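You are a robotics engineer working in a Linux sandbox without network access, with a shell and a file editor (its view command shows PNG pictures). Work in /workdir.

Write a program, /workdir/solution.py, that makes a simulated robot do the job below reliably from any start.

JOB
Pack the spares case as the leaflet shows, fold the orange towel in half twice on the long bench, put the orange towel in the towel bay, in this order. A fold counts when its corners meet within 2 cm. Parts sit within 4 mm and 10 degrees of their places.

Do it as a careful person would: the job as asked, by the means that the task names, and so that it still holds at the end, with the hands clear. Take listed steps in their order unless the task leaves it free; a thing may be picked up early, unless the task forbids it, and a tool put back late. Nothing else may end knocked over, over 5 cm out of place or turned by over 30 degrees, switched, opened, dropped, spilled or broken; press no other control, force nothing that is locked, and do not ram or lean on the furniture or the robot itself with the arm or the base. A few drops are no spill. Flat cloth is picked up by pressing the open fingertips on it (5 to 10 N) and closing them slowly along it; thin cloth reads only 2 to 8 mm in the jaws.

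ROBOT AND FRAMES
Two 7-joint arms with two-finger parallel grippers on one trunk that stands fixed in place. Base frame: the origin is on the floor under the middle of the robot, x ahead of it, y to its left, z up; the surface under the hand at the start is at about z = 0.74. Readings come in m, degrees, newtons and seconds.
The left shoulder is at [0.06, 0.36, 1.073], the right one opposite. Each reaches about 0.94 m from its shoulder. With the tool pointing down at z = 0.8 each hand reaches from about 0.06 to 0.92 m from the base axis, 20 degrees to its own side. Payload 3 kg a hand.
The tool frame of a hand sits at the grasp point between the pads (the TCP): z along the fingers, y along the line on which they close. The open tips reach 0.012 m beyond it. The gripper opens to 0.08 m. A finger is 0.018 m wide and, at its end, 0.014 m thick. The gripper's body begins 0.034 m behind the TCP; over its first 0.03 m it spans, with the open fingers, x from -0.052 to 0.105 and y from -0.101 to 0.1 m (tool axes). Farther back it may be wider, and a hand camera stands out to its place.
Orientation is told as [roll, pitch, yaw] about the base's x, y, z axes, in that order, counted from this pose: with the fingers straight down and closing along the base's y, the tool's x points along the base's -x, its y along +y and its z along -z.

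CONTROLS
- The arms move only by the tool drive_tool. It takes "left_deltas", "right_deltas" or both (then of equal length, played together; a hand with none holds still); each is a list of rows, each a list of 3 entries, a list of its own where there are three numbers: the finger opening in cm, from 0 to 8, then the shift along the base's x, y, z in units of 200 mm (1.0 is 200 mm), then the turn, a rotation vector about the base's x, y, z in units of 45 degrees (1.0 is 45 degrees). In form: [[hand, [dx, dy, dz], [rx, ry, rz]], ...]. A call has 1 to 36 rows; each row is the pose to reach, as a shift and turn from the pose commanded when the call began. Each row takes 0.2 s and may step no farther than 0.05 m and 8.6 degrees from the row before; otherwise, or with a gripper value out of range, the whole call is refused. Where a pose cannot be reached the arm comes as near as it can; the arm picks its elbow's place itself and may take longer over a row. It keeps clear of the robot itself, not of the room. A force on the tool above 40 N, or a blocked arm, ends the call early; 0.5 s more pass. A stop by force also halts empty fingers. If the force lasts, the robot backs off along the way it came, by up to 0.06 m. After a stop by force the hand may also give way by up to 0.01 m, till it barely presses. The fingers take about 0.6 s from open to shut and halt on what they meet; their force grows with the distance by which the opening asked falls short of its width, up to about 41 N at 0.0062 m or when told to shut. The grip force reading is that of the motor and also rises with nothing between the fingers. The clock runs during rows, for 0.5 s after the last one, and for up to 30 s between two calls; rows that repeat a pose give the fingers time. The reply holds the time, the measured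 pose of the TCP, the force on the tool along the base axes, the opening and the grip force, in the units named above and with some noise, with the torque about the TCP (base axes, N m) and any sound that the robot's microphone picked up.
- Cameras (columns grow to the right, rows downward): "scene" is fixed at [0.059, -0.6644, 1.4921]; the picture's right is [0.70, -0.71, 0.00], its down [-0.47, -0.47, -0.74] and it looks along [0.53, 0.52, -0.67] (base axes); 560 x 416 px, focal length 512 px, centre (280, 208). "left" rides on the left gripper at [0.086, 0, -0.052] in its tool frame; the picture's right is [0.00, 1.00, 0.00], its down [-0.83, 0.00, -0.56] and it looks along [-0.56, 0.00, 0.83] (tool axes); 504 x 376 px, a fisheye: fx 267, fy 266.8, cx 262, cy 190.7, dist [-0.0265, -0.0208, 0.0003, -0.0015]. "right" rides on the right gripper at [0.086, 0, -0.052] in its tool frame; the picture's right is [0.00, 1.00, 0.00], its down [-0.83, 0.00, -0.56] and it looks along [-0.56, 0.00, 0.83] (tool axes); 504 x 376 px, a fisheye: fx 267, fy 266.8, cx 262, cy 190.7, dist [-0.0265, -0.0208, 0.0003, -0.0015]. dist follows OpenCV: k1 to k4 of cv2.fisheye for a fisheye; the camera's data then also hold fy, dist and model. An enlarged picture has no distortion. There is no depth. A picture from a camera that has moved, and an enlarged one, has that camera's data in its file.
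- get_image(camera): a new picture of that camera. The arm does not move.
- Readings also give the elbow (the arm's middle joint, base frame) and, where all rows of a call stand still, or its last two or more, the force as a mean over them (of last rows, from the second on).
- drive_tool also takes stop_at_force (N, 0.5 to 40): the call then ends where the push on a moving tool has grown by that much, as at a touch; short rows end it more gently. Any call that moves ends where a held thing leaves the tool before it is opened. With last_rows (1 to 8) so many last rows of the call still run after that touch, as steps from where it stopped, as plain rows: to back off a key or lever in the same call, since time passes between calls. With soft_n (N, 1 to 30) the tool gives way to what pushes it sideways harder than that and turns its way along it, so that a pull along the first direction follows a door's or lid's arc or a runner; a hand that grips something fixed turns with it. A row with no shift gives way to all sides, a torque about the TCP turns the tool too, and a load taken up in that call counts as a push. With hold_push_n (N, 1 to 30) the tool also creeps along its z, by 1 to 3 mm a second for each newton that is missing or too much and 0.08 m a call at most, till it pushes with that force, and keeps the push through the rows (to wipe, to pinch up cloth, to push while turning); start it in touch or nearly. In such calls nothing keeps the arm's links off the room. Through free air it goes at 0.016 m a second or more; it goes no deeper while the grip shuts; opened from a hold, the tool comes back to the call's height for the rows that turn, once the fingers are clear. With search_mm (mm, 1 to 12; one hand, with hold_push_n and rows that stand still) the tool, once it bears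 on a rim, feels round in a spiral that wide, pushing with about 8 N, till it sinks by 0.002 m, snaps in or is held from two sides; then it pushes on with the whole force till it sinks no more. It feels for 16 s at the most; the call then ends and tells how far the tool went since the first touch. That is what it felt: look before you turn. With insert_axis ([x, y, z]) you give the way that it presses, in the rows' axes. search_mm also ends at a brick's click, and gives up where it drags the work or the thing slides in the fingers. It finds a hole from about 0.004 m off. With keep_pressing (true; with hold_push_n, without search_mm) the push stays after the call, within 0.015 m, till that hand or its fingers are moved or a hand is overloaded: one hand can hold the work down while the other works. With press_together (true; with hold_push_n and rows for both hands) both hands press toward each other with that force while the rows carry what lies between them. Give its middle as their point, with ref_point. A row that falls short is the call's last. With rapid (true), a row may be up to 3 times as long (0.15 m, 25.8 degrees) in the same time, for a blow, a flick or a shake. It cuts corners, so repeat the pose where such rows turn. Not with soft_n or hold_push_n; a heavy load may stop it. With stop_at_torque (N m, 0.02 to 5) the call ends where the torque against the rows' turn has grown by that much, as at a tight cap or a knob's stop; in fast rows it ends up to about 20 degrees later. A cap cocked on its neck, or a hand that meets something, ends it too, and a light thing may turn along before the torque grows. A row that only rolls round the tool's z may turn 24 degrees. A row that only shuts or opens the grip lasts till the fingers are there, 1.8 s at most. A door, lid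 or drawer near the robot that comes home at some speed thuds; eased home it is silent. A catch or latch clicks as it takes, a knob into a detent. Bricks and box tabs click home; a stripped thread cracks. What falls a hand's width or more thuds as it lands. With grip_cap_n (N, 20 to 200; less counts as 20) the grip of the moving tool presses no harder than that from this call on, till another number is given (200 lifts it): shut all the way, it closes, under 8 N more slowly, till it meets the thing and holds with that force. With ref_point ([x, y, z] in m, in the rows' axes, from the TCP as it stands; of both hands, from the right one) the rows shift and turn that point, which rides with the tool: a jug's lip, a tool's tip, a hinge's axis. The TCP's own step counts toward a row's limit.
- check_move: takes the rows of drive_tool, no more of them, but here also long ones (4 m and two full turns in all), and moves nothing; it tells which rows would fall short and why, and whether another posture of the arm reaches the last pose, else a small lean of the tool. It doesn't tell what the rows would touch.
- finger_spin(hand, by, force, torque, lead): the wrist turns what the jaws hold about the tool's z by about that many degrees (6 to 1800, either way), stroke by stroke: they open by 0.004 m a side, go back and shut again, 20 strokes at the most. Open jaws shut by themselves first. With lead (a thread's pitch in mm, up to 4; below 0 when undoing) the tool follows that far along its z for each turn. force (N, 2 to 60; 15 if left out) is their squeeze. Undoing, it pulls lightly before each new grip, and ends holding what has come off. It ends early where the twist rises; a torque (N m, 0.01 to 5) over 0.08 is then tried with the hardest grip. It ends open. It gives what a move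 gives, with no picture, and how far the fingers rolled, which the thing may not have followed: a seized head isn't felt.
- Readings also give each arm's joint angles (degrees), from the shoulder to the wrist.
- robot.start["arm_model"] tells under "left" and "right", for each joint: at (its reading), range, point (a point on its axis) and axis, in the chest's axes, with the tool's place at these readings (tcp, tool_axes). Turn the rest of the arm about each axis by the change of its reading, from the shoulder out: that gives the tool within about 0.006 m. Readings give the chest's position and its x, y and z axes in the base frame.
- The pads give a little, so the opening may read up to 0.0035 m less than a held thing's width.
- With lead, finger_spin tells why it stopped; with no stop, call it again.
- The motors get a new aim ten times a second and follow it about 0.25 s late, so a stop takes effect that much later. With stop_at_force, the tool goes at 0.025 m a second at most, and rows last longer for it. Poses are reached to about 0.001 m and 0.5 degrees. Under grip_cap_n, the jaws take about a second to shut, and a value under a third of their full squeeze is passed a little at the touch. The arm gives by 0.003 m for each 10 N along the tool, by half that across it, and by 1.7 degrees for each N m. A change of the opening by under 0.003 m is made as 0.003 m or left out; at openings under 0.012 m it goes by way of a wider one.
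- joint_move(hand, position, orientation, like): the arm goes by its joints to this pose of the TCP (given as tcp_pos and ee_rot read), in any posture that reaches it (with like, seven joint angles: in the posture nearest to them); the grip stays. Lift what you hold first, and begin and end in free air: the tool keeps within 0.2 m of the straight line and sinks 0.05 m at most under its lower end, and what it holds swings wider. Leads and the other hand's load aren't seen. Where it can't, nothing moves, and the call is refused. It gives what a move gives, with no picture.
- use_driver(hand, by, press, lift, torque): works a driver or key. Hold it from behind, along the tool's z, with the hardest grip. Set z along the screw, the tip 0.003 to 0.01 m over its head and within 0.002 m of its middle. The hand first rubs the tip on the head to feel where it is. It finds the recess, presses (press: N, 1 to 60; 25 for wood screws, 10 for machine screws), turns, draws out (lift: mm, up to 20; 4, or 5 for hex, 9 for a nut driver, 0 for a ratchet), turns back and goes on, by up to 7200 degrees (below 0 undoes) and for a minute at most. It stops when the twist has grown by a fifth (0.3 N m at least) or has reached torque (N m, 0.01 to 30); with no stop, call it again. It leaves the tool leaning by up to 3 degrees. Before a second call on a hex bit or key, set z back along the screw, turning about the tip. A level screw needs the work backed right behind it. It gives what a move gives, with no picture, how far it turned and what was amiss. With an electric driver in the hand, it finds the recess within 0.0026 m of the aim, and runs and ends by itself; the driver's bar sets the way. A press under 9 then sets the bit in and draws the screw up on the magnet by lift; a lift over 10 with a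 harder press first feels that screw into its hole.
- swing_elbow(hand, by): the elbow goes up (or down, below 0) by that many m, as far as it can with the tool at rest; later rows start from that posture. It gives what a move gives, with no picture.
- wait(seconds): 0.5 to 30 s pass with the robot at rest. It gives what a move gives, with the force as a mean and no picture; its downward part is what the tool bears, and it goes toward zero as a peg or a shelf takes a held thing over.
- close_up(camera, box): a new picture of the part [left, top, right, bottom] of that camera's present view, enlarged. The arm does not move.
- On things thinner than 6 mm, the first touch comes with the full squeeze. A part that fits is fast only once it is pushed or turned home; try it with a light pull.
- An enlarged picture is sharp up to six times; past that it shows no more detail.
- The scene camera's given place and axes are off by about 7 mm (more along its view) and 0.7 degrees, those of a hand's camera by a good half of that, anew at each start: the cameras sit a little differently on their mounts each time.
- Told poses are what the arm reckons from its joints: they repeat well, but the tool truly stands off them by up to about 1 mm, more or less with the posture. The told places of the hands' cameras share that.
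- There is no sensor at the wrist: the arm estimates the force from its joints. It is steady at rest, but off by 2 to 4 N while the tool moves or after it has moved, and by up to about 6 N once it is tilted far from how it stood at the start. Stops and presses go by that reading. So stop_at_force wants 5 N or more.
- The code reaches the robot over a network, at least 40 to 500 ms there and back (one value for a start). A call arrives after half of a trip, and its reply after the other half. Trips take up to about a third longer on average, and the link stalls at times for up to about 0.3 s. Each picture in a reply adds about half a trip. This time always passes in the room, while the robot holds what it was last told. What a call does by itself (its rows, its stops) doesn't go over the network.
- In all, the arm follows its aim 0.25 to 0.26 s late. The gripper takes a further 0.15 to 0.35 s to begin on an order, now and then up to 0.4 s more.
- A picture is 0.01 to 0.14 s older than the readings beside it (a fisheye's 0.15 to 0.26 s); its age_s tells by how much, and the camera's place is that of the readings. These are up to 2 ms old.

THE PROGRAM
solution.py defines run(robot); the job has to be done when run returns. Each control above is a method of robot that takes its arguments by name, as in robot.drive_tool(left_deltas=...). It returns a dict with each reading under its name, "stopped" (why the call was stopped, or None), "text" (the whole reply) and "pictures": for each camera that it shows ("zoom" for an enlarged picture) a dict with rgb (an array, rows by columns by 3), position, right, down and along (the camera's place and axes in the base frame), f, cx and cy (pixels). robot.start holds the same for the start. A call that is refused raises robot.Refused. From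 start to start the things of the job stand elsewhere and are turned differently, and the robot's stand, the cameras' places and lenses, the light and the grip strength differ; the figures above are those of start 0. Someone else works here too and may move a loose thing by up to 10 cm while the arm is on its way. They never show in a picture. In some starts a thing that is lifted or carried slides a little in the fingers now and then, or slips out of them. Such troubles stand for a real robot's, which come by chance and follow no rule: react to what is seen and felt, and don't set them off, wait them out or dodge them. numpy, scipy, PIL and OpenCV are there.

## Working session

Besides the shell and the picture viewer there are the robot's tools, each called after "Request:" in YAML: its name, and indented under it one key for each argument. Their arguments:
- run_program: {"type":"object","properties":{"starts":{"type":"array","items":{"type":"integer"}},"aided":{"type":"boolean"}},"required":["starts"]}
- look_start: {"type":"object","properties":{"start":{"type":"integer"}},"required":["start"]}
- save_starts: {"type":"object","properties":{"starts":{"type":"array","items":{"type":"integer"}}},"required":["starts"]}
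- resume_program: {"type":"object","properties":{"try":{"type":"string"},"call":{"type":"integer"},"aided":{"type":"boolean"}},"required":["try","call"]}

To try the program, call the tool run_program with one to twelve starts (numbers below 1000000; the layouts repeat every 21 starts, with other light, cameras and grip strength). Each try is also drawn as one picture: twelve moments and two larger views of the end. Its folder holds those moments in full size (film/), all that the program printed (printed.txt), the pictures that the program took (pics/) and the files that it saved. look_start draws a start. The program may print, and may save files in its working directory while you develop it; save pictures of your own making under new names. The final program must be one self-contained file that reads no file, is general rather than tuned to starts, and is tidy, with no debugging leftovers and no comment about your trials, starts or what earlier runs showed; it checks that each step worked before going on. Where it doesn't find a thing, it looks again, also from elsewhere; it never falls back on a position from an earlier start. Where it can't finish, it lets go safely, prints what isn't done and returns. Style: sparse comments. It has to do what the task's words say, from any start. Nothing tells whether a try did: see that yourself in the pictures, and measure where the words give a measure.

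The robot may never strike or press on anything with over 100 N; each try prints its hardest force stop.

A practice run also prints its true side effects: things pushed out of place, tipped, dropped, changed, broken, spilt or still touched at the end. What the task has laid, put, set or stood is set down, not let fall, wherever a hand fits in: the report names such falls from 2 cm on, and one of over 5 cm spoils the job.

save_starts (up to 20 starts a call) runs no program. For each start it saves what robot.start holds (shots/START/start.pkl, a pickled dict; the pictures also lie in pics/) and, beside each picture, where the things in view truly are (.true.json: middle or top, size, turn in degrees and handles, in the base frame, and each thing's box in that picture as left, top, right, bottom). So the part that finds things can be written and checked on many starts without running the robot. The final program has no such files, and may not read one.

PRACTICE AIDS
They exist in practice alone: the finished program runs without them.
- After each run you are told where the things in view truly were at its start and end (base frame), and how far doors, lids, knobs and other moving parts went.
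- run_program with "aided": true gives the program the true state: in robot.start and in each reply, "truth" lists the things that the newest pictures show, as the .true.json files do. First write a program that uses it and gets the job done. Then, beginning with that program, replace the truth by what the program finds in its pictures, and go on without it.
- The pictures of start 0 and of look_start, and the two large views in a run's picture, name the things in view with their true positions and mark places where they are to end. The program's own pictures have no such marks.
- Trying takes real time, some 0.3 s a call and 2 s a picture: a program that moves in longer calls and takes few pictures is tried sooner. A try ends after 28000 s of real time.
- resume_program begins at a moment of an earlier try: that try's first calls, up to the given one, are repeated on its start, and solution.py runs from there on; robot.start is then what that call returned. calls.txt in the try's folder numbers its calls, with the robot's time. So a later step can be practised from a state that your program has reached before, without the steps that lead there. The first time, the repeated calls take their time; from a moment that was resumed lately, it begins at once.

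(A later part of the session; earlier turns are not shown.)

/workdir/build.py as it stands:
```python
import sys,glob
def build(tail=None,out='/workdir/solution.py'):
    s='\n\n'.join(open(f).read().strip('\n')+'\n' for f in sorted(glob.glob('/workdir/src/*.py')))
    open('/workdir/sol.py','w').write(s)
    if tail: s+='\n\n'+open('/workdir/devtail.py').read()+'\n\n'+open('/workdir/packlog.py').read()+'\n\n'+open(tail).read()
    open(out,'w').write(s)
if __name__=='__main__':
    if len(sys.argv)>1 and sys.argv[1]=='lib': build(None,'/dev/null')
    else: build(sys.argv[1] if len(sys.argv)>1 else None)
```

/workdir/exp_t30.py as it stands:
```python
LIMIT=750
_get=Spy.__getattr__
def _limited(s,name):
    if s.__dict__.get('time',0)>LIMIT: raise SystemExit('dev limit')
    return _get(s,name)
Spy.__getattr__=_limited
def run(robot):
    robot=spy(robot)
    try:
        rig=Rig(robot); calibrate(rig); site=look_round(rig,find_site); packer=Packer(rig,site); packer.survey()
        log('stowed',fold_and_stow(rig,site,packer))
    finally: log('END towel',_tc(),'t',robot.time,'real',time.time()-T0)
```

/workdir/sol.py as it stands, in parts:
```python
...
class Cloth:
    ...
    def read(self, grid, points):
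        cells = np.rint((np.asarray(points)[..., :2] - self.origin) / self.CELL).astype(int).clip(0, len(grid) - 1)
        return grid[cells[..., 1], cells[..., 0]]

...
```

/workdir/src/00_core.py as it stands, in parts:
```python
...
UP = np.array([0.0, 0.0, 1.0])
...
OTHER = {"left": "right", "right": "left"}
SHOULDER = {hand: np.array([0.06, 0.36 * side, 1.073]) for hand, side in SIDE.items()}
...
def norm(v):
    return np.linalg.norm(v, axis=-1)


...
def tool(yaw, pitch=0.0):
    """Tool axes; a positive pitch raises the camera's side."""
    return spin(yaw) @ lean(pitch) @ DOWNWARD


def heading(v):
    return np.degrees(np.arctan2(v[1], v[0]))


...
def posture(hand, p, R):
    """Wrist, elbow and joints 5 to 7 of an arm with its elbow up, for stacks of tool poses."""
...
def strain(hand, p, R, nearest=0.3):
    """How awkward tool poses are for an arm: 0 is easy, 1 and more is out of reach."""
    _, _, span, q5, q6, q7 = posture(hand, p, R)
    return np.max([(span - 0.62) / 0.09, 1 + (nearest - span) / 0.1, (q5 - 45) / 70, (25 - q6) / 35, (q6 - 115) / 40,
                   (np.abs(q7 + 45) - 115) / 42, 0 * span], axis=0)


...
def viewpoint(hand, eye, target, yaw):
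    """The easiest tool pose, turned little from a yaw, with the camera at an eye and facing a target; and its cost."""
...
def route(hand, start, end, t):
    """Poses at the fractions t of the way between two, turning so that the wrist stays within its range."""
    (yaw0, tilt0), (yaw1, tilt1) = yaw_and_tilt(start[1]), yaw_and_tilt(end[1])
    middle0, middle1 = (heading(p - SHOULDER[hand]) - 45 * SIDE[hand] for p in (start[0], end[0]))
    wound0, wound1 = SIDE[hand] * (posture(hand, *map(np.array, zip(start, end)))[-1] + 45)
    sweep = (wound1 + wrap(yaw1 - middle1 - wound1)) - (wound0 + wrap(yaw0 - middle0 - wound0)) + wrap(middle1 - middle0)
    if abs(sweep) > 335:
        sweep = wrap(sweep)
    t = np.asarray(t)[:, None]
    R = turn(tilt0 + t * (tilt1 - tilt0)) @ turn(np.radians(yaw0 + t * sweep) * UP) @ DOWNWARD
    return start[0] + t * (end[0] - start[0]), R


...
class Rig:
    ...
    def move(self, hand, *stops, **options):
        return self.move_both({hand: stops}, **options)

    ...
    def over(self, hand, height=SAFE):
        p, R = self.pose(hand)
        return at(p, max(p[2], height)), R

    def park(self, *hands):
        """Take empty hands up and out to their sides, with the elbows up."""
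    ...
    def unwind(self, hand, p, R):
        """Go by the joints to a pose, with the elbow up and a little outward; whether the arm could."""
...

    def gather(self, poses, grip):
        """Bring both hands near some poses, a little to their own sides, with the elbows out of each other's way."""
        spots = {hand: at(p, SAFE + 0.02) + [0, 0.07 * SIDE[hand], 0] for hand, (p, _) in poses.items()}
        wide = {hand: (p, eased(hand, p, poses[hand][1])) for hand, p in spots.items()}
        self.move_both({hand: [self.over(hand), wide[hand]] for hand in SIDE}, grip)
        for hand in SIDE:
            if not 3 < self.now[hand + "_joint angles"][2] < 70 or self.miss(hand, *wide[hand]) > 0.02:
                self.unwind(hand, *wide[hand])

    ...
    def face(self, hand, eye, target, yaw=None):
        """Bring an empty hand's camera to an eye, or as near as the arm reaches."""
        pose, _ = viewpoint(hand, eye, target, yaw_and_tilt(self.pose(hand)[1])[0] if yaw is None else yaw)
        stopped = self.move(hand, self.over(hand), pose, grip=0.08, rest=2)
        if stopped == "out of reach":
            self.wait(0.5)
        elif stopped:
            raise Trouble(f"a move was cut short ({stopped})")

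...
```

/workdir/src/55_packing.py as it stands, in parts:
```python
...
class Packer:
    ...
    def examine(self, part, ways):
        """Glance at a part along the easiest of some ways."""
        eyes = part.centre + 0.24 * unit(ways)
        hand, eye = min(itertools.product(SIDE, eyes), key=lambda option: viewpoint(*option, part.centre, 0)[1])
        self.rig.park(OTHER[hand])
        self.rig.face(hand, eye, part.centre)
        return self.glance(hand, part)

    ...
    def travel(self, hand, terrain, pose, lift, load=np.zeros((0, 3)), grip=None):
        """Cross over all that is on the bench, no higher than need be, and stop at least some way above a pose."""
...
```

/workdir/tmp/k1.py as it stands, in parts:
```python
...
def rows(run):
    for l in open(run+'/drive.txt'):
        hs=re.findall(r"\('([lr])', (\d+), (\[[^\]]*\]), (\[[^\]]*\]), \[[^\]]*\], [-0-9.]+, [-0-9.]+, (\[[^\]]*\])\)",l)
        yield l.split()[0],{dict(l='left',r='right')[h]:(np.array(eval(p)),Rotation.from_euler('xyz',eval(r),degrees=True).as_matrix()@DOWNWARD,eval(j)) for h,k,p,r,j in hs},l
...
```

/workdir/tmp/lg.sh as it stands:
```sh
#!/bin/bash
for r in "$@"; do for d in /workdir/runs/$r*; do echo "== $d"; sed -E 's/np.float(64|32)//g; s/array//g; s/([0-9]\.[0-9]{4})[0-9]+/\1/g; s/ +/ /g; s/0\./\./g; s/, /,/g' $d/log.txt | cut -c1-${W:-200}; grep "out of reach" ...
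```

```bash
cd /workdir && python3 - <<'E'
f='src/00_core.py'; s=open(f).read()
s=s.replace("    if abs(sweep) > 335:\n","    if abs(sweep) > 335 and norm((end[0] - start[0])[:2]) < 0.1:\n")
s=s.replace("(25 - q6) / 35, (q6 - 115) / 40","(29 - q6) / 32, (q6 - 115) / 40")
s=s.replace('''    def gather(self''','''    def untwist(self, hand):
        """Put an empty arm right if its wrist has got wound the other way round."""
        if abs(self.now[hand + "_joint angles"][6] - posture(hand, *self.pose(hand))[-1]) > 100:
            self.move(hand, self.over(hand))
            p = self.pose(hand)[0] + 0.03 * UP
            self.unwind(hand, p, tool(heading(p - SHOULDER[hand])))

    def gather(self''')
s=s.replace('''        pose, _ = viewpoint(hand, eye, target, yaw_and''','''        self.untwist(hand)
        pose, _ = viewpoint(hand, eye, target, yaw_and''')
open(f,'w').write(s)
f='src/55_packing.py'; s=open(f).read()
s=s.replace('''        rig.park(OTHER[hand])
        self.travel(hand, terrain, move.pose, 0.06''','''        rig.park(OTHER[hand])
        rig.untwist(hand)
        self.travel(hand, terrain, move.pose, 0.06''')
open(f,'w').write(s)
E
python3 build.py exp_t30.py; python3 - <<'E'
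import sys,glob; sys.path.insert(0,'/workdir'); sys.path.insert(0,'/workdir/tmp')
from k1 import *
for run in glob.glob('/workdir/runs/05[5-8]*'):
    d=[(abs(q[6]-posture(h,p,R)[-1]),n) for n,H,l in rows(run) for h,(p,R,q) in H.items()]
    print(run[-10:],[(round(a),n) for a,n in d if a>60][:14])
E
time python3 tmp/p1.py 2>&1 | tail -25 | cut -c1-200
```

```text
057_start8 []
057_start1 []
56_start12 []
055_start8 []
58_start10 [(106, '337'), (117, '338'), (78, '510')]
056_start1 []
058_start1 [(61, '262'), (61, '263'), (63, '264'), (63, '265')]
56_start10 []
57_start10 []
058_start8 [(266, '40'), (251, '41'), (249, '44'), (250, '45'), (261, '46'), (252, '48'), (268, '49'), (267, '50'), (267, '51'), (267, '52')]
0 spoo:R+0/0.53d8 seal:R+70/1.64>R+0/0.00 pot:R+12/0.52d8 mout:R+70/1.27>R+0/0.23 beac:R-12/0.65 bott:R-24/0.53 inse:R+0/0.18d6 stop:R+0/0.02 nipp:R-12/0.66 batt:R-12/0.11 5.7s
1 spoo:R+0/0.55d8 seal:L-90/0.20>L-40/0.18>R+0/0.00 pot:R+0/0.41d8 mout:R+0/0.17 beac:R+0/0.00 bott:L+90/0.19>L+70/0.16>R+0/0.00 inse:L+55/0.44>R+0/0.28d6 stop:L-75/0.19>L-40/0.31>R+0/0.16 nipp:R+0/0.
3 spoo:R+0/0.60d8 seal:R+24/0.27 pot:R+35/0.91d8 mout:L+90/1.29>L+70/1.06>R+24/0.33d3 beac:R-24/0.22 bott:R+0/0.00 inse:R+55/0.38>R+0/0.27d6 stop:R-12/0.30d6 nipp:L+0/0.03>R+12/0.44 batt:R-12/0.11 4.2
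4 spoo:R-12/0.72d8 seal:R+35/0.56 pot:R-24/0.53d6 mout:L+0/0.07>R-12/0.22 beac:R+0/0.00 bott:R+35/1.14 inse:R+0/0.20d6 stop:L-125/0.76>L-40/0.30>R+0/0.17 nipp:R+35/1.00d6 batt:R-24/0.22 4.1s
5 spoo:R+0/0.53d8 seal:R+0/0.00 pot:R-12/0.50d8 mout:R-24/0.31d3 beac:R-12/0.17 bott:R-24/0.20 inse:R+55/0.43>R+0/0.18d6 stop:R+0/0.01 nipp:R+0/0.30 batt:L+70/0.34>R+0/0.00 5.1s
6 spoo:R+24/0.83d8 seal:R+0/0.00 pot:R+0/0.41d8 mout:L+70/0.99>R+0/0.05 beac:R-24/0.20 bott:R-24/0.21 inse:L-30/0.32>R+0/0.18d6 stop:R+0/0.03 nipp:R+0/0.30 batt:R+0/0.00 3.7s
7 spoo:R+0/0.53d8 seal:R-12/0.12 pot:L+0/0.04>R+0/0.41d8 mout:R+0/0.04 beac:R+35/0.36 bott:R-12/0.11 inse:R-12/0.34d8 stop:R-12/0.22d3 nipp:R-24/0.73 batt:R+35/0.44 3.8s
8 spoo:R+24/1.06d8 seal:R+0/0.00 pot:R+0/0.45d8 mout:R-12/0.59 beac:R-12/0.10 bott:R+0/0.00 inse:R+0/0.18d6 stop:R+0/0.02 nipp:R+0/0.30 batt:R+0/0.00 3.8s
9 spoo:R+0/0.54d8 seal:R+0/0.00 pot:R+12/0.52d8 mout:L+90/1.30>R+70/1.06>R+0/0.17 beac:R+35/0.39 bott:L+0/0.03>R+0/0.00 inse:R+24/0.54d6 stop:R+24/0.36d3 nipp:R-40/0.95>R+0/0.30 batt:L+0/0.03>R+0/0.00
10 spoo:R+0/0.54d8 seal:R+70/0.61>R+0/0.00 pot:R+0/0.41d8 mout:L+90/1.29>L+70/1.06>R+0/0.02 beac:R+0/0.00 bott:L+70/0.14>R+0/0.00 inse:R+0/0.22d6 stop:R+0/0.01 nipp:R+0/0.30 batt:L+90/0.56>L+70/0.42>R
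11 spoo:R+0/0.53d8 seal:R+0/0.09 pot:R-12/0.51d8 mout:R+0/0.07 beac:R+70/0.24>R+0/0.00 bott:R+0/0.00 inse:L+90/0.12>R+55/0.51>R+0/0.18d6 stop:R+0/0.01 nipp:R+0/0.30 batt:R-24/0.27 5.6s
12 spoo:R+0/0.62d8 seal:R+0/0.01 pot:R+0/0.47d8 mout:R+0/0.02 beac:R+62/0.57>R+0/0.00 bott:R+0/0.00 inse:R+0/0.18d6 stop:R-24/0.30d3 nipp:L-90/0.58>R-40/0.96>R+0/0.30 batt:R-40/0.41>R+0/0.00 7.8s
13 spoo:R+0/0.54d8 seal:R+0/0.06 pot:R+0/0.48d8 mout:R+0/0.06 beac:R-24/0.23 bott:R-24/0.62 inse:L+0/0.04>R+0/0.19d6 stop:R-35/0.14>R+0/0.01 nipp:R+90/0.58>R+55/0.80>R+0/0.30 batt:R-24/0.30 5.8s
14 spoo:R+24/0.58d8 seal:R+0/0.00 pot:R+0/0.42d8 mout:R+0/0.08 beac:R+0/0.07 bott:R+0/0.00 inse:R+0/0.23d6 stop:R+90/0.22>R+55/0.18>R+0/0.01 nipp:R+0/0.41 batt:R+0/0.00 5.6s
15 spoo:R+0/0.55d8 seal:R+55/0.15>R+12/0.11 pot:R-24/0.58d6 mout:R+0/0.43 beac:R+35/0.36 bott:R+0/0.00 inse:R+0/0.18d6 stop:R+0/0.01 nipp:R+0/0.30 batt:R+0/0.00 4.3s
16 spoo:R+0/0.53d8 seal:R+0/0.00 pot:R+0/0.45d8 mout:R+0/0.02 beac:L+70/0.25>R+0/0.00 bott:R+0/0.00 inse:R-35/0.47>R+0/0.18d6 stop:L-35/0.20>R+0/0.01 nipp:R+0/0.30 batt:R+0/0.00 4.7s
17 spoo:R+0/0.53d8 seal:R+0/0.00 pot:R+0/0.41d8 mout:L+30/0.31>R+0/0.20 beac:R+0/0.06 bott:R-12/0.10 inse:L+90/0.13>L+55/0.50>R-12/0.46d8 stop:R-12/0.20 nipp:R+12/0.44 batt:L+70/0.41>R+0/0.09 6.4s
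18 spoo:R+24/0.58d8 seal:R-12/0.11 pot:R+0/0.45d8 mout:R+12/0.32 beac:R-12/0.10 bott:R-24/0.23 inse:L-35/0.58>R+12/0.35d8 stop:R+0/0.17 nipp:R-12/0.50 batt:R+0/0.00 4.3s
19 spoo:R+0/0.53d8 seal:R+0/0.00 pot:R-12/0.52d8 mout:R+0/0.13 beac:R-12/0.20 bott:R+0/0.02 inse:L+55/0.47>R+0/0.42d6 stop:R-12/0.26 nipp:L-90/0.60>R-40/0.92>R+0/0.40 batt:R-12/0.11 5.9s
20 spoo:R+0/0.57d8 seal:L-35/0.17>R+0/0.05 pot:R+0/0.44d8 mout:R+24/0.32d3 beac:R+12/0.10 bott:R+12/0.10 inse:R-12/0.38d8 stop:L-125/1.49>L-40/0.32>R-12/0.20 nipp:R-12/0.44 batt:R+12/0.11 6.0s
260
real	1m52.452s
user	1m51.406s
sys	0m1.185s
```

```bash
cd /workdir && ls && cat exp_t30.py && cat lg.sh && wc -l src/*.py solution.py
```

```text
__pycache__
build.py
devlib.py
devtail.py
dv.py
exp_cloth.py
exp_collect.py
exp_f1.py
exp_full.py
exp_p1.py
exp_p2.py
exp_r1.py
exp_s1.py
exp_t1.py
exp_t10.py
exp_t11.py
exp_t12.py
exp_t13.py
exp_t14.py
exp_t15.py
exp_t16.py
exp_t17.py
exp_t18.py
exp_t19.py
exp_t2.py
exp_t20.py
exp_t21.py
exp_t3.py
exp_t30.py
exp_t4.py
exp_t5.py
exp_t6.py
exp_t7.py
exp_t8.py
exp_t9.py
lg.sh
mont.py
packlog.py
pics
runs
shots
sol.py
solution.py
src
start0
tmp
LIMIT=750
_get=Spy.__getattr__
def _limited(s,name):
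    if s.__dict__.get('time',0)>LIMIT: raise SystemExit('dev limit')
    return _get(s,name)
Spy.__getattr__=_limited
def run(robot):
    robot=spy(robot)
    try:
        rig=Rig(robot); calibrate(rig); site=look_round(rig,find_site); packer=Packer(rig,site); packer.survey()
        log('stowed',fold_and_stow(rig,site,packer))
    finally: log('END towel',_tc(),'t',robot.time,'real',time.time()-T0)
#!/bin/bash
# compact log: lg.sh run [from] [to]
sed -e 's/c\[[^]]*\] //; s/ odds 0.00//; s/ sup [0-9.]* |/ |/; s/  */ /g; s/\[ /[/g; s/ \]/]/g' /workdir/runs/$1/log.txt | awk -v a=${2:-0} -v b=${3:-99999} '{n=substr($1,2)+0; if(n>=a&&n<=b) print}' | cut -c1-150
   440 src/00_core.py
    87 src/10_edges.py
    40 src/12_colours.py
    57 src/15_calibrate.py
   205 src/20_shapes.py
    72 src/30_site.py
   195 src/35_survey.py
   261 src/40_finding.py
   217 src/50_planning.py
   325 src/55_packing.py
   125 src/60_cloth.py
   399 src/70_towel.py
    49 src/90_job.py
  2618 solution.py
  5090 total
```

```bash
cd /workdir && cat src/70_towel.py src/90_job.py
```

```text
# ---------------------------------------------------------------- handling the towel

class Towel:
    """Spreads the towel, folds it by lifting it along each fold line, and stows it."""
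    EDGE, INSET, LAYER = 0.275, 0.02, 0.006

    def __init__(self, rig, site):
        self.rig, self.site, self.place = rig, site, site.towel.mean(0)
        self.obstacles = site.obstacles()
        self.missed = []
        self.open_side = self.open_end = None

    def look(self, layers=1):
        rig, reach = self.rig, {1: 0.24, 2: 0.2, 4: 0.15}[layers]
        for _ in range(3):
            middle, plans = at(self.place, BENCH), []
            for hand in SIDE:
                yaw = heading(middle - SHOULDER[hand])
                eyes = middle + np.array([[-0.13, -0.07, 0], [-0.13, 0.07, 0], [-0.03, 0, 0]]) @ spin(yaw).T
                eyes[:, 2] += 0.13 + 1.1 * reach
                plans.append((max(viewpoint(hand, eye, middle, yaw)[1] for eye in eyes) + 0.05 * SIDE[hand], hand, eyes))
            _, hand, eyes = min(plans, key=lambda plan: plan[0])
            rig.park(OTHER[hand])
            views = []
            for eye in eyes:
                rig.face(hand, eye, middle)
                views.append(rig.look(hand, middle, reach))
            cloth = Cloth(views, middle, 0.7 * layers * self.LAYER)
            self.place = cloth.centre
            if cloth.whole:
                break
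            reach = 0.27
        return cloth

    def cost(self, hand, p, R, opening):
        """For stacks of poses: the strain, or more than 1 where the hand would touch something."""
        gap = hand_gaps(p, R, opening, self.obstacles).min(1)
        return np.maximum(strain(hand, p, R), 1 + (0.006 - gap) / 0.02)

    def pinch_pose(self, hand, spot, yaws, width, pitches=(0, -8, 8, 16)):
        """The easiest way to set a hand on a spot, with its cost."""
        options = list(itertools.product(yaws, pitches))
        R = np.array([tool(*option) for option in options])
        p = at(spot, BENCH + self.LAYER) - TIP * R[..., 2]
        cost = self.cost(hand, p, R, width)
        best = np.argmin(np.maximum(cost, 0.5) + [0.006 * abs(pitch - pitches[0]) for _, pitch in options])
        return (p[best], R[best]), cost[best]

    def pinch_poses(self, holds, width):
        """Poses for two hands at (spot, direction to the other hand), whether the hands swap them, and a cost."""
        plans = []
        pitches = (0, -8, 8, 16) if norm(holds[0][0] - holds[1][0]) > 0.15 else (-8, -15)
        for swap in (1, -1):
            found = {hand: self.pinch_pose(hand, spot, [heading(way)], width, pitches)
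                     for hand, (spot, way) in zip(SIDE, holds[::swap])}
            poses = {hand: pose for hand, (pose, _) in found.items()}
            crossed = heading(poses["left"][0] - poses["right"][0]) < 0
            cost = max([cost for _, cost in found.values()] + [1.1 - arms_apart(*poses.values()) / 0.1, crossed * 0.8])
            plans.append((cost, swap, poses))
        cost, swap, poses = min(plans, key=lambda plan: plan[0])
        return (poses, swap, cost) if cost < 0.9 else None

    def pinch(self, poses, width, thickness, press=7, least=0.002, toward=np.zeros(3), roll=0):
        """Press the fingertips on the cloth, close them along it and lift; whether every hand holds enough of it.

        With a direction, the hands follow as they close, so that the fingers on that side stay where they are.
        """
        rig = self.rig
        rig.park(*[hand for hand in SIDE if hand not in poses])
        if len(poses) > 1:
            rig.gather(poses, width)
        if rig.move_both({hand: [rig.over(hand), (at(p, SAFE), eased(hand, at(p, SAFE), R)),
                                 (p + (thickness + 0.015) * UP, R)] for hand, (p, R) in poses.items()}, width):
            self.missed += [p for p, _ in poses.values()] * 3
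            rig.park(*poses)
            return False
        for hand, (p, R) in poses.items():
            for _ in range(3):
                rig.move(hand, (p - 0.015 * UP, R), stop_at_force=6, pace=0.3)
                if rig.pose(hand)[0][2] < p[2] + thickness:
                    break
        openings = np.r_[[width] * 3, np.arange(width, 0.016, -0.006), [0] * 4]
        shifts = np.minimum(width - np.r_[width, openings[:-1]], width - 0.01) / 2
        dips = turn(np.radians(roll) * np.minimum(shifts / 0.015, 1)[:, None] ** 1.5 * np.cross(UP, toward))
        rig.drive({hand: [(rig.pose(hand)[0] + shift * toward, dip @ R, g) for g, shift, dip in zip(openings, shifts, dips)]
                   for hand, (_, R) in poses.items()}, hold_push_n=press)
        rig.move_both({hand: [(rig.pose(hand)[0] + 0.025 * UP, R)] for hand, (_, R) in poses.items()}, grip=0, rest=2)
        empty = [hand for hand in poses if rig.opening(hand) < least]
        if empty:
            self.missed += [poses[hand][0] for hand in empty]
            rig.move_both({hand: [(p + thickness * UP, R)] for hand, (p, R) in poses.items()})
            self.release(poses, width)
        return not empty

    def release(self, hands, width):
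        rig = self.rig
        rig.set_grip(hands, list(np.linspace(0.012, width, 4)) + [width] * 2)
        rig.move_both({hand: [rig.over(hand)] for hand in hands})

    def hold_poses(self, middle, line, span, roll=0):
        """Both hands on a line with their cameras outward, rolled about that line."""
        poses = {}
        for hand, side in SIDE.items():
            p = middle + side * span / 2 * bearing(line)
            R = turn(np.radians(roll) * bearing(line)) @ tool(line + 90 + 90 * side, -10 * (span < 0.15))
            poses[hand] = p, eased(hand, p, R)
        return poses

    def lay_options(self, lines, sense, span, width, length, run, hands=SIDE):
        """Ways to lay a cloth of this size, the roomiest first: a score, where the hands end and the heading of their line."""
        spots, options = self.site.spots(), []
        shape = np.array([[x, y, 0] for x in np.linspace(-length - run, 0.025, 7) for y in np.linspace(-0.5, 0.5, 7) * width])
        slack = np.clip(-shape[:, 0] - length, 0, None) * 0.6
        for line in lines:
            way, load, apart = line - 90 * sense, 0, 1
            room = (self.site.room(spots[:, None] + shape @ spin(way).T) + slack).min(1)
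            for back, rise, leans in ((0, 0.02, [0]), (length + run, length, [-12, 0, 20])):
                poses = {hand: (spots + rise * UP + SIDE[hand] * span / 2 * bearing(line) - back * bearing(way),
                                tool(line + 90 + 90 * SIDE[hand])) for hand in hands}
                for hand, (p, R) in poses.items():
                    load = np.maximum(load, np.min([strain(hand, p, leaning(hand, p, R, by)) for by in leans], axis=0))
                if span > 0.16:
                    apart = np.minimum(apart, arms_apart(*poses.values()))
            score = (np.minimum(room, 0.045) - 0.06 * np.maximum(load - 0.4, 0) - 0.3 * np.maximum(load - 0.8, 0)
                     - 25 * np.maximum(0.06 - apart, 0) ** 2 - 0.01 * norm(spots[:, :2] - [0.55, 0]))
            for i in np.argsort(-score)[:40]:
                poses = self.hold_poses(spots[i] + 0.022 * UP, line, span)
                cost = max(self.cost(hand, poses[hand][0][None], poses[hand][1][None], 0.04)[0] for hand in hands)
                options.append((score[i] - (cost > 1), spots[i], line))
        return sorted(options, key=lambda option: -option[0])

    def lay(self, end, line, sense, span, drop, low, run, roll=0):
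        """Lift the cloth between both hands and draw it out on the bench, sideways to their line."""
        rig = self.rig
        left, right = (rig.pose(hand)[0] for hand in SIDE)
        middle, line0, span0 = (left + right) / 2, heading(left - right), norm(left - right)
        way, top = bearing(line - 90 * sense), BENCH + drop + 0.045

        def through(stops, **options):
            poses = [self.hold_poses(*stop) for stop in stops]
            return rig.move_both({hand: [pose[hand] for pose in poses] for hand in SIDE}, **options)

        start, sweep = at(end - (drop + run) * way, top), wrap(line - 90) - wrap(line0 - 90)
        lifted = at(middle, min(top, BENCH + 0.205))
        stops = [(lifted, line0, span0)] + [(at(lifted + t * (start - lifted), top), line0 + t * sweep, span0)
                                            for t in np.linspace(0.2, 1, 5)]
        stopped = through(stops, rest=2)
        if not stopped and span > span0 + 0.004:
            through([(start, line, max(span - 0.015, span0)), (start, line, span)], stop_at_force=9, pace=0.4)
        span = norm(rig.pose("left")[0] - rig.pose("right")[0])
        stops = [(at(end - back * way, BENCH + height), line, span, share * roll * sense) for back, height, share in (
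            (drop + run, drop + 0.02, 1), (drop + run - 0.05, 0.72 * drop + 0.025, 1),
            (0.68 * drop + run - 0.05, 0.58 * drop + 0.025, 1), (-0.012, low + 0.02, 0.6), (0, low, 0))]
        if through(stops, rest=2) and through(stops[-2:]):
            rig.move_both({hand: [(at(rig.pose(hand)[0], BENCH + low), rig.pose(hand)[1])] for hand in SIDE}, stop_at_force=8)
        self.release(SIDE, 0.045)
        self.place = end - drop / 2 * way

    # Spreading

    def edge_holds(self, cloth):
        """Pairs of spots on one edge of the towel, most promising first, with the length of cloth between them."""
        def hold(corner, k):
            return corner.point + self.INSET * corner.ways[k] + 0.03 * corner.ways[1 - k], corner.ways[k]

        plans = []
        for a, b in itertools.permutations([corner for corner in cloth.corners if corner.score > 0.12], 2):
            chord = b.point - a.point
            if 0.13 < norm(chord) < self.EDGE + 0.025:
                skew = max(angle(a.ways[0], chord), angle(b.ways[1], -chord))
                promise = np.sqrt(a.score * b.score) * (0.6 + norm(chord) / self.EDGE) / (1 + (skew / 50) ** 2)
                plans.append((promise, [hold(a, 0), hold(b, 1)], self.EDGE - 2 * self.INSET))
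        for corner, k in itertools.product(cloth.corners, (0, 1)):
            length = min(corner.lengths[k], self.EDGE)
            if length > 0.135:
                end = corner.point + (length - 0.02) * corner.ways[k]
                end = cloth.outline[norm(cloth.outline - end).argmin()]
                along = unit(end - corner.point)
                spot = end + 0.03 * np.cross(UP, along) * (1 - 2 * k)
                holds = [hold(corner, k), (spot, -along)][::1 - 2 * k]
                plans.append((corner.score * length / self.EDGE, holds, 0))
        return sorted(plans, key=lambda plan: -plan[0] * 0.5 ** sum(self.misses(spot) for spot, _ in plan[1]))

    def misses(self, spot):
        return sum(norm((spot - other)[:2]) < 0.015 for other in self.missed)

    def spread_by_edge(self, cloth):
        for promise, holds, span in self.edge_holds(cloth):
            plan = promise > 0.12 and self.pinch_poses(holds, 0.04)
            if plan:
                poses, swap, _ = plan
                if self.pinch(poses, 0.04, max(cloth.read(cloth.height, [spot for spot, _ in holds]).max(), 0) + 0.002):
                    span = max(span, norm(holds[0][0] - holds[1][0]))
                    across = self.site.bench.yaw + 180
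                    _, end, line = self.lay_options(across + np.array([0, -12, 12]), -swap, span, self.EDGE, 0.245, 0.05)[0]
                    self.lay(end, line, -swap, span, 0.245, 0.022, 0.05)
                return True
        return False

    def spread_by_tip(self, cloth):
        """Hang the towel from one point and draw it out, which bares the corner farthest from there."""
        rig, options = self.rig, []
        tips = [(corner.score, corner.point, corner.inward) for corner in cloth.corners]
        tips += [(0, point, unit(cloth.centre - point)) for point in cloth.outline[::25]]
        for (score, point, inward), hand in itertools.product(tips, SIDE):
            spot = point + 0.04 * inward
            pose, cost = self.pinch_pose(hand, spot, heading(inward) + np.array([90, -90]), 0.045)
            worth = score + 3 * norm(point - cloth.centre) - max(cost, 0.5) - 5 * (cost > 0.9) - 0.4 * self.misses(spot)
            options.append((worth, hand, pose, inward))
        worth, hand, pose, inward = max(options, key=lambda option: option[0])
        if worth < -3:
            raise Trouble("the towel lies out of reach")
        if self.pinch({hand: pose}, 0.045, max(cloth.read(cloth.height, pose[0]), 0) + 0.012):
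            _, end, line = self.lay_options(self.site.bench.yaw + np.array([180, 165, 195]), -1, 0, 0.2, 0.35, 0, [hand])[0]
            way, yaw = bearing(line + 90), min(line, line - 180, key=lambda yaw: abs(wrap(yaw + 45 * SIDE[hand])))
            stops = [at(end - back * way, BENCH + height) for back, height in
                     ((0.2, 0.39), (0.35, 0.38), (0.29, 0.28), (0.14, 0.12), (-0.02, 0.045), (0, 0.024))]
            rig.move(hand, rig.over(hand), *[(p, eased(hand, p, tool(yaw))) for p in stops], rest=2)
            self.release([hand], 0.045)
            self.place = end - 0.17 * way

    def spread(self):
        """Returns the towel's picture once it lies flat."""
        for _ in range(16):
            cloth = self.look()
            corners, stray = cloth.quad()
            sides = norm(corners - np.roll(corners, 1, axis=0))
            if stray < 0.014 and sides.min() > 0.93 * self.EDGE and np.percentile(cloth.height[cloth.mask], 80) < 0.011:
                return cloth
            if not self.spread_by_edge(cloth):
                self.spread_by_tip(cloth)
        raise Trouble("the towel does not come to lie flat")

    # Folding

    def end_poses(self, middle, way, span):
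        """Both hands across the strip, their wrists leaning outward and a little back from its way."""
        across = np.cross(UP, way) * np.sign(way[0])
        return {hand: (middle + side * span / 2 * across,
                       turn(np.radians(-8) * np.cross(UP, way)) @ tool(heading(-side * across), -12))
                for hand, side in SIDE.items()}

    def end_cost(self, near, far, span):
        """The cost of turning one end of a strip over onto the other."""
        way, cost = unit(far - near), 0
        for middle in (near + 0.018 * UP, (near + far) / 2 + 0.11 * UP, far + 0.02 * way + 0.045 * UP):
            poses = self.end_poses(middle, way, span)
            cost = max(cost, 0.85 - arms_apart(*poses.values()) / 0.1,
                       *[self.cost(hand, p[None], R[None], 0.06)[0] for hand, (p, R) in poses.items()])
        return cost

    def fold_once(self, cloth):
        """Pinch the fold line at both ends, lift, and lay the doubled cloth down as a strip that points at the robot."""
        corners, _ = cloth.quad()
        middles = [cloth.outline[norm(cloth.outline - end).argmin()] for end in (corners + np.roll(corners, -1, axis=0)) / 2]
        span, lays = self.EDGE - 2 * self.INSET, []
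        for line, sense in itertools.product((15, 25, 35, 145, 155, 165), (1, -1)):
            for score, end, _ in self.lay_options([line], sense, span, self.EDGE, 0.135, 0.05)[:40:4]:
                ends = [end - 0.035 * bearing(line - 90 * sense) + k * self.EDGE / 2 * bearing(line) for k in (1, -1)]
                lays.append((score - 0.08 * max(min(self.end_cost(*ends[::k], 0.09) for k in (1, -1)), 0.4), end, line, sense))
        _, end, line, sense = max(lays, key=lambda lay: lay[0])
        self.open_side = -bearing(line - 90 * sense)
        for pair in sorted([middles[::2], middles[1::2]], key=lambda pair: abs(pair[0][0] - pair[1][0])):
            a, b = sorted(pair, key=lambda point: -point[1])
            along = unit(b - a)
            plan = self.pinch_poses([(a + self.INSET * along, along), (b - self.INSET * along, -along)], 0.04)
            if plan and plan[1] == 1:
                if not self.pinch(plan[0], 0.04, self.LAYER):
                    return False
                self.lay(end, line, sense, 0, 0.135, 0.035, 0.05, 45)
                return True
        self.spread_by_edge(cloth) or self.spread_by_tip(cloth)
        return False

    def let_flop(self, poses, way, width):
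        """Open the jaws while moving on, so that the nipped edge falls forward."""
        rig = self.rig
        openings = np.r_[np.linspace(0.014, width, 5), width, width]
        shifts = np.r_[0, 0.55 * (openings[:-1] - 0.008)]
        stopped = rig.drive({hand: [(p + shift * way, R, g) for shift, g in zip(shifts, openings)]
                             for hand, (p, R) in poses.items()})
        rig.move_both({hand: [(rig.pose(hand)[0] + 0.06 * UP, R)] for hand, (_, R) in poses.items()})
        return not stopped

    def fold_again(self, cloth):
        """Take the strip by the corners of one end and lay them on those of the other."""
        rig = self.rig
        corners, _ = cloth.quad()
        middles = (corners + np.roll(corners, -1, axis=0)) / 2
        sides, ends = sorted([middles[::2], middles[1::2]], key=lambda pair: norm(pair[0] - pair[1]))
        span = max(norm(sides[0] - sides[1]) - 0.048, 0.09)
        near, far = min((ends, ends[::-1]), key=lambda pair: self.end_cost(*pair, span))
        way = self.open_end = unit(far - near)
        poses = self.end_poses(near + 0.012 * way + 0.018 * UP, way, span)
        if self.end_cost(near, far, span) > 1 or not self.pinch(poses, 0.05, 2 * self.LAYER, 12, 0.003, way, -11):
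            return False
        start, end = (rig.pose("left")[0] + rig.pose("right")[0]) / 2, far - 0.051 * way + 0.042 * UP
        t = np.linspace(0, 1, 7)[1:, None]
        arc = start + (0.3 - 0.3 * np.cos(np.pi * t) + 0.4 * t) * (end - start) + 0.062 * np.sin(np.pi * t) * UP
        arc = [self.end_poses(middle, way, span) for middle in arc]
        stopped = rig.move_both({hand: [stop[hand] for stop in arc] for hand in SIDE}, rest=1)
        self.place = far - 0.07 * way
        return self.let_flop(arc[-1], way, 0.06) and not stopped

    def top_corner(self, cloth):
        """The corner where the four tips lie, the two ways in from it, and how far along each the top tip lies."""
        corners, _ = cloth.quad()
        k = np.argmax(corners @ (self.open_side + self.open_end))
        back, across = sorted(unit(corners[[k - 1, k - 3]] - corners[k]), key=lambda way: way @ self.open_end)
        top = corners[k] + 4 * self.LAYER * UP
        short = cloth.top_edge(top + 0.006 * across, back, across)
        return corners[k], back, across, short, cloth.top_edge(top + short * back, across, back)

    def tug(self, corner, back, across, short, aside):
        """The outer layer has the longer way round the fold: nip its edge alone and draw it forward."""
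        spot = corner + (short + 0.013) * back + (max(aside, 0) + 0.022) * across + 0.018 * UP
        options = [(hand, turn(np.radians(-2) * np.cross(UP, back)) @ tool(heading(sign * across)))
                   for hand in SIDE for sign in (1, -1)]
        hand, R = min(options, key=lambda option: self.cost(option[0], spot[None], option[1][None], 0.04)[0])
        clear = self.cost(hand, spot[None], R[None], 0.04)[0] < 1
        if clear and self.pinch({hand: (spot, R)}, 0.04, 4 * self.LAYER, 6, 0.002, back):
            end = at(corner + 0.014 * back + (0.026 + 0.3 * max(aside, 0)) * across, BENCH + 0.044)
            self.rig.move(hand, (end, R), pace=0.2, rest=1)
            self.let_flop({hand: (end, R)}, -back, 0.046)

    def is_strip(self, cloth):
        corners, stray = cloth.quad()
        sides = np.sort(norm(corners - np.roll(corners, 1, axis=0)))
        if stray > 0.014 or sides[2] < 0.92 * self.EDGE or sides[0] < 0.12 or sides[1] > 0.152:
            return False
        a, b = corners[np.argsort(corners @ self.open_side)[2:]] + 2 * self.LAYER * UP
        inward = unit(cloth.centre - at((a + b) / 2, BENCH))
        return all(cloth.top_edge(p + 0.01 * unit(q - p), inward, unit(q - p)) < 0.014 for p, q in ((a, b), (b, a)))

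    def gap(self, cloth):
        """How far apart the four tips of the twice folded towel lie, as far as that shows from above."""
        corners, stray = cloth.quad()
        sides = norm(corners - np.roll(corners, 1, axis=0))
        if stray > 0.015 or sides.min() < 0.115 or sides.max() > 0.168:
            return np.inf
        return np.hypot(*self.top_corner(cloth)[3:])

    def fold_twice(self):
        """Returns the picture of the folded towel, or None if the folds did not come off."""
        if not self.fold_once(self.spread()):
            return None
        for _ in range(3):
            cloth = self.look(2)
            if not self.is_strip(cloth):
                return None
            if self.fold_again(cloth):
                break
        return self.square_up()

    def square_up(self):
        """Returns the picture of the twice folded towel once its tips meet, or None."""
        for tugs in range(4):
            cloth = self.look(4)
            gap = self.gap(cloth)
            if gap < 0.014 + 0.0015 * tugs:
                return cloth
            if gap > 0.048 or tugs == 3:
                return None
            self.tug(*self.top_corner(cloth))

    # Stowing

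    def stow(self, corners):
        """Carry the folded towel by a pinch in its middle."""
        rig, case, plans = self.rig, self.site.case, []
        middle, bay = corners.mean(0), case.world(BAY)
        for hand, k in itertools.product(SIDE, range(4)):
            (p, R), cost = self.pinch_pose(hand, middle, [heading(corners[k] - corners[k - 1])], 0.08)
            for yaw in case.yaw + np.arange(0, 360, 90):
                goal = at(bay, FLOOR + 4 * self.LAYER + TIP)
                held = eased(hand, goal, tool(yaw, angle(R[:, 2], -UP) * np.sign(R[2, 0])))
                load = max(cost, self.cost(hand, goal[None], held[None], 0.08)[0], 0.4) + angle(held[:, 2], R[:, 2]) / 100
                plans.append((load + rows_needed(hand, (p, R), (goal, held)) / 300, hand, (p, R), goal, held))
        load, hand, pose, goal, held = min(plans, key=lambda plan: plan[0])
        if not self.pinch({hand: pose}, 0.08, 4 * self.LAYER, 10, 0.012):
            return
        rig.go({hand: [rig.over(hand), (at(goal, SAFE), held), (goal + 0.03 * UP, held)]}, pace=0.6)
        rig.move(hand, (goal - 0.006 * UP, held), stop_at_force=6, pace=0.3)
        self.release([hand], 0.08)
        change = spin(yaw_and_tilt(held)[0] - yaw_and_tilt(pose[1])[0])
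        self.place, self.open_side, self.open_end = bay, change @ self.open_side, change @ self.open_end

    def in_bay(self, cloth):
        return (np.abs(self.site.case.local(cloth.outline) - BAY)[:, :2] < [0.096, 0.092]).all()

    def put_away(self, cloth):
        """Whether the folded towel has come to lie in its bay, still folded."""
        self.obstacles = self.site.obstacles()
        for _ in range(4):
            self.stow(cloth.quad()[0])
            cloth = self.square_up()
            if not cloth or self.in_bay(cloth):
                return bool(cloth)
        return False
# ---------------------------------------------------------------- the job

def clear_hands(rig):
    """Set down whatever a hand still holds, and take both hands away."""
    for hand in SIDE:
        if rig.asked[hand] == 0:
            p, R = rig.pose(hand)
            if rig.opening(hand) > 0.002:
                rig.move(hand, (at(p, BENCH + 0.025), R), stop_at_force=8)
            rig.set_grip([hand], [min(rig.opening(hand) + 0.03, 0.08)] * 3)
    rig.park(*SIDE)


def fold_and_stow(rig, site, packer):
    towel = Towel(rig, site)
    for _ in range(8):
        try:
            cloth = towel.fold_twice()
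            if cloth:
                packer.survey_case()
                if towel.put_away(cloth):
                    site.towel = np.zeros((0, 3))
                    return True
        except Trouble as trouble:
            print(f"Starting on the towel again: {trouble}.")
            clear_hands(rig)
            towel.place = look_round(rig, lambda mosaic: find_towel(mosaic, site.bench)).mean(0)
    return False


def run(robot):
    rig, parts, stowed = Rig(robot), SHAPES, False
    try:
        calibrate(rig)
        site = look_round(rig, find_site)
        packer = Packer(rig, site)
        packer.survey()
        parts = packer.pack_all()
        stowed = fold_and_stow(rig, site, packer)
        packer.inspect()
        parts = packer.unpacked() and packer.pack_all()
    except (Trouble, robot.Refused) as trouble:
        print(f"Stopped: {trouble}.")
    try:
        clear_hands(rig)
    except (Trouble, robot.Refused) as trouble:
        print(f"The hands may not be clear: {trouble}.")
    undone = [f"packing the {shape.name}" for shape in parts] + ["folding and stowing the towel"] * (not stowed)
    print("Not done: " + ", ".join(undone) + "." if undone else "Done.")
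```

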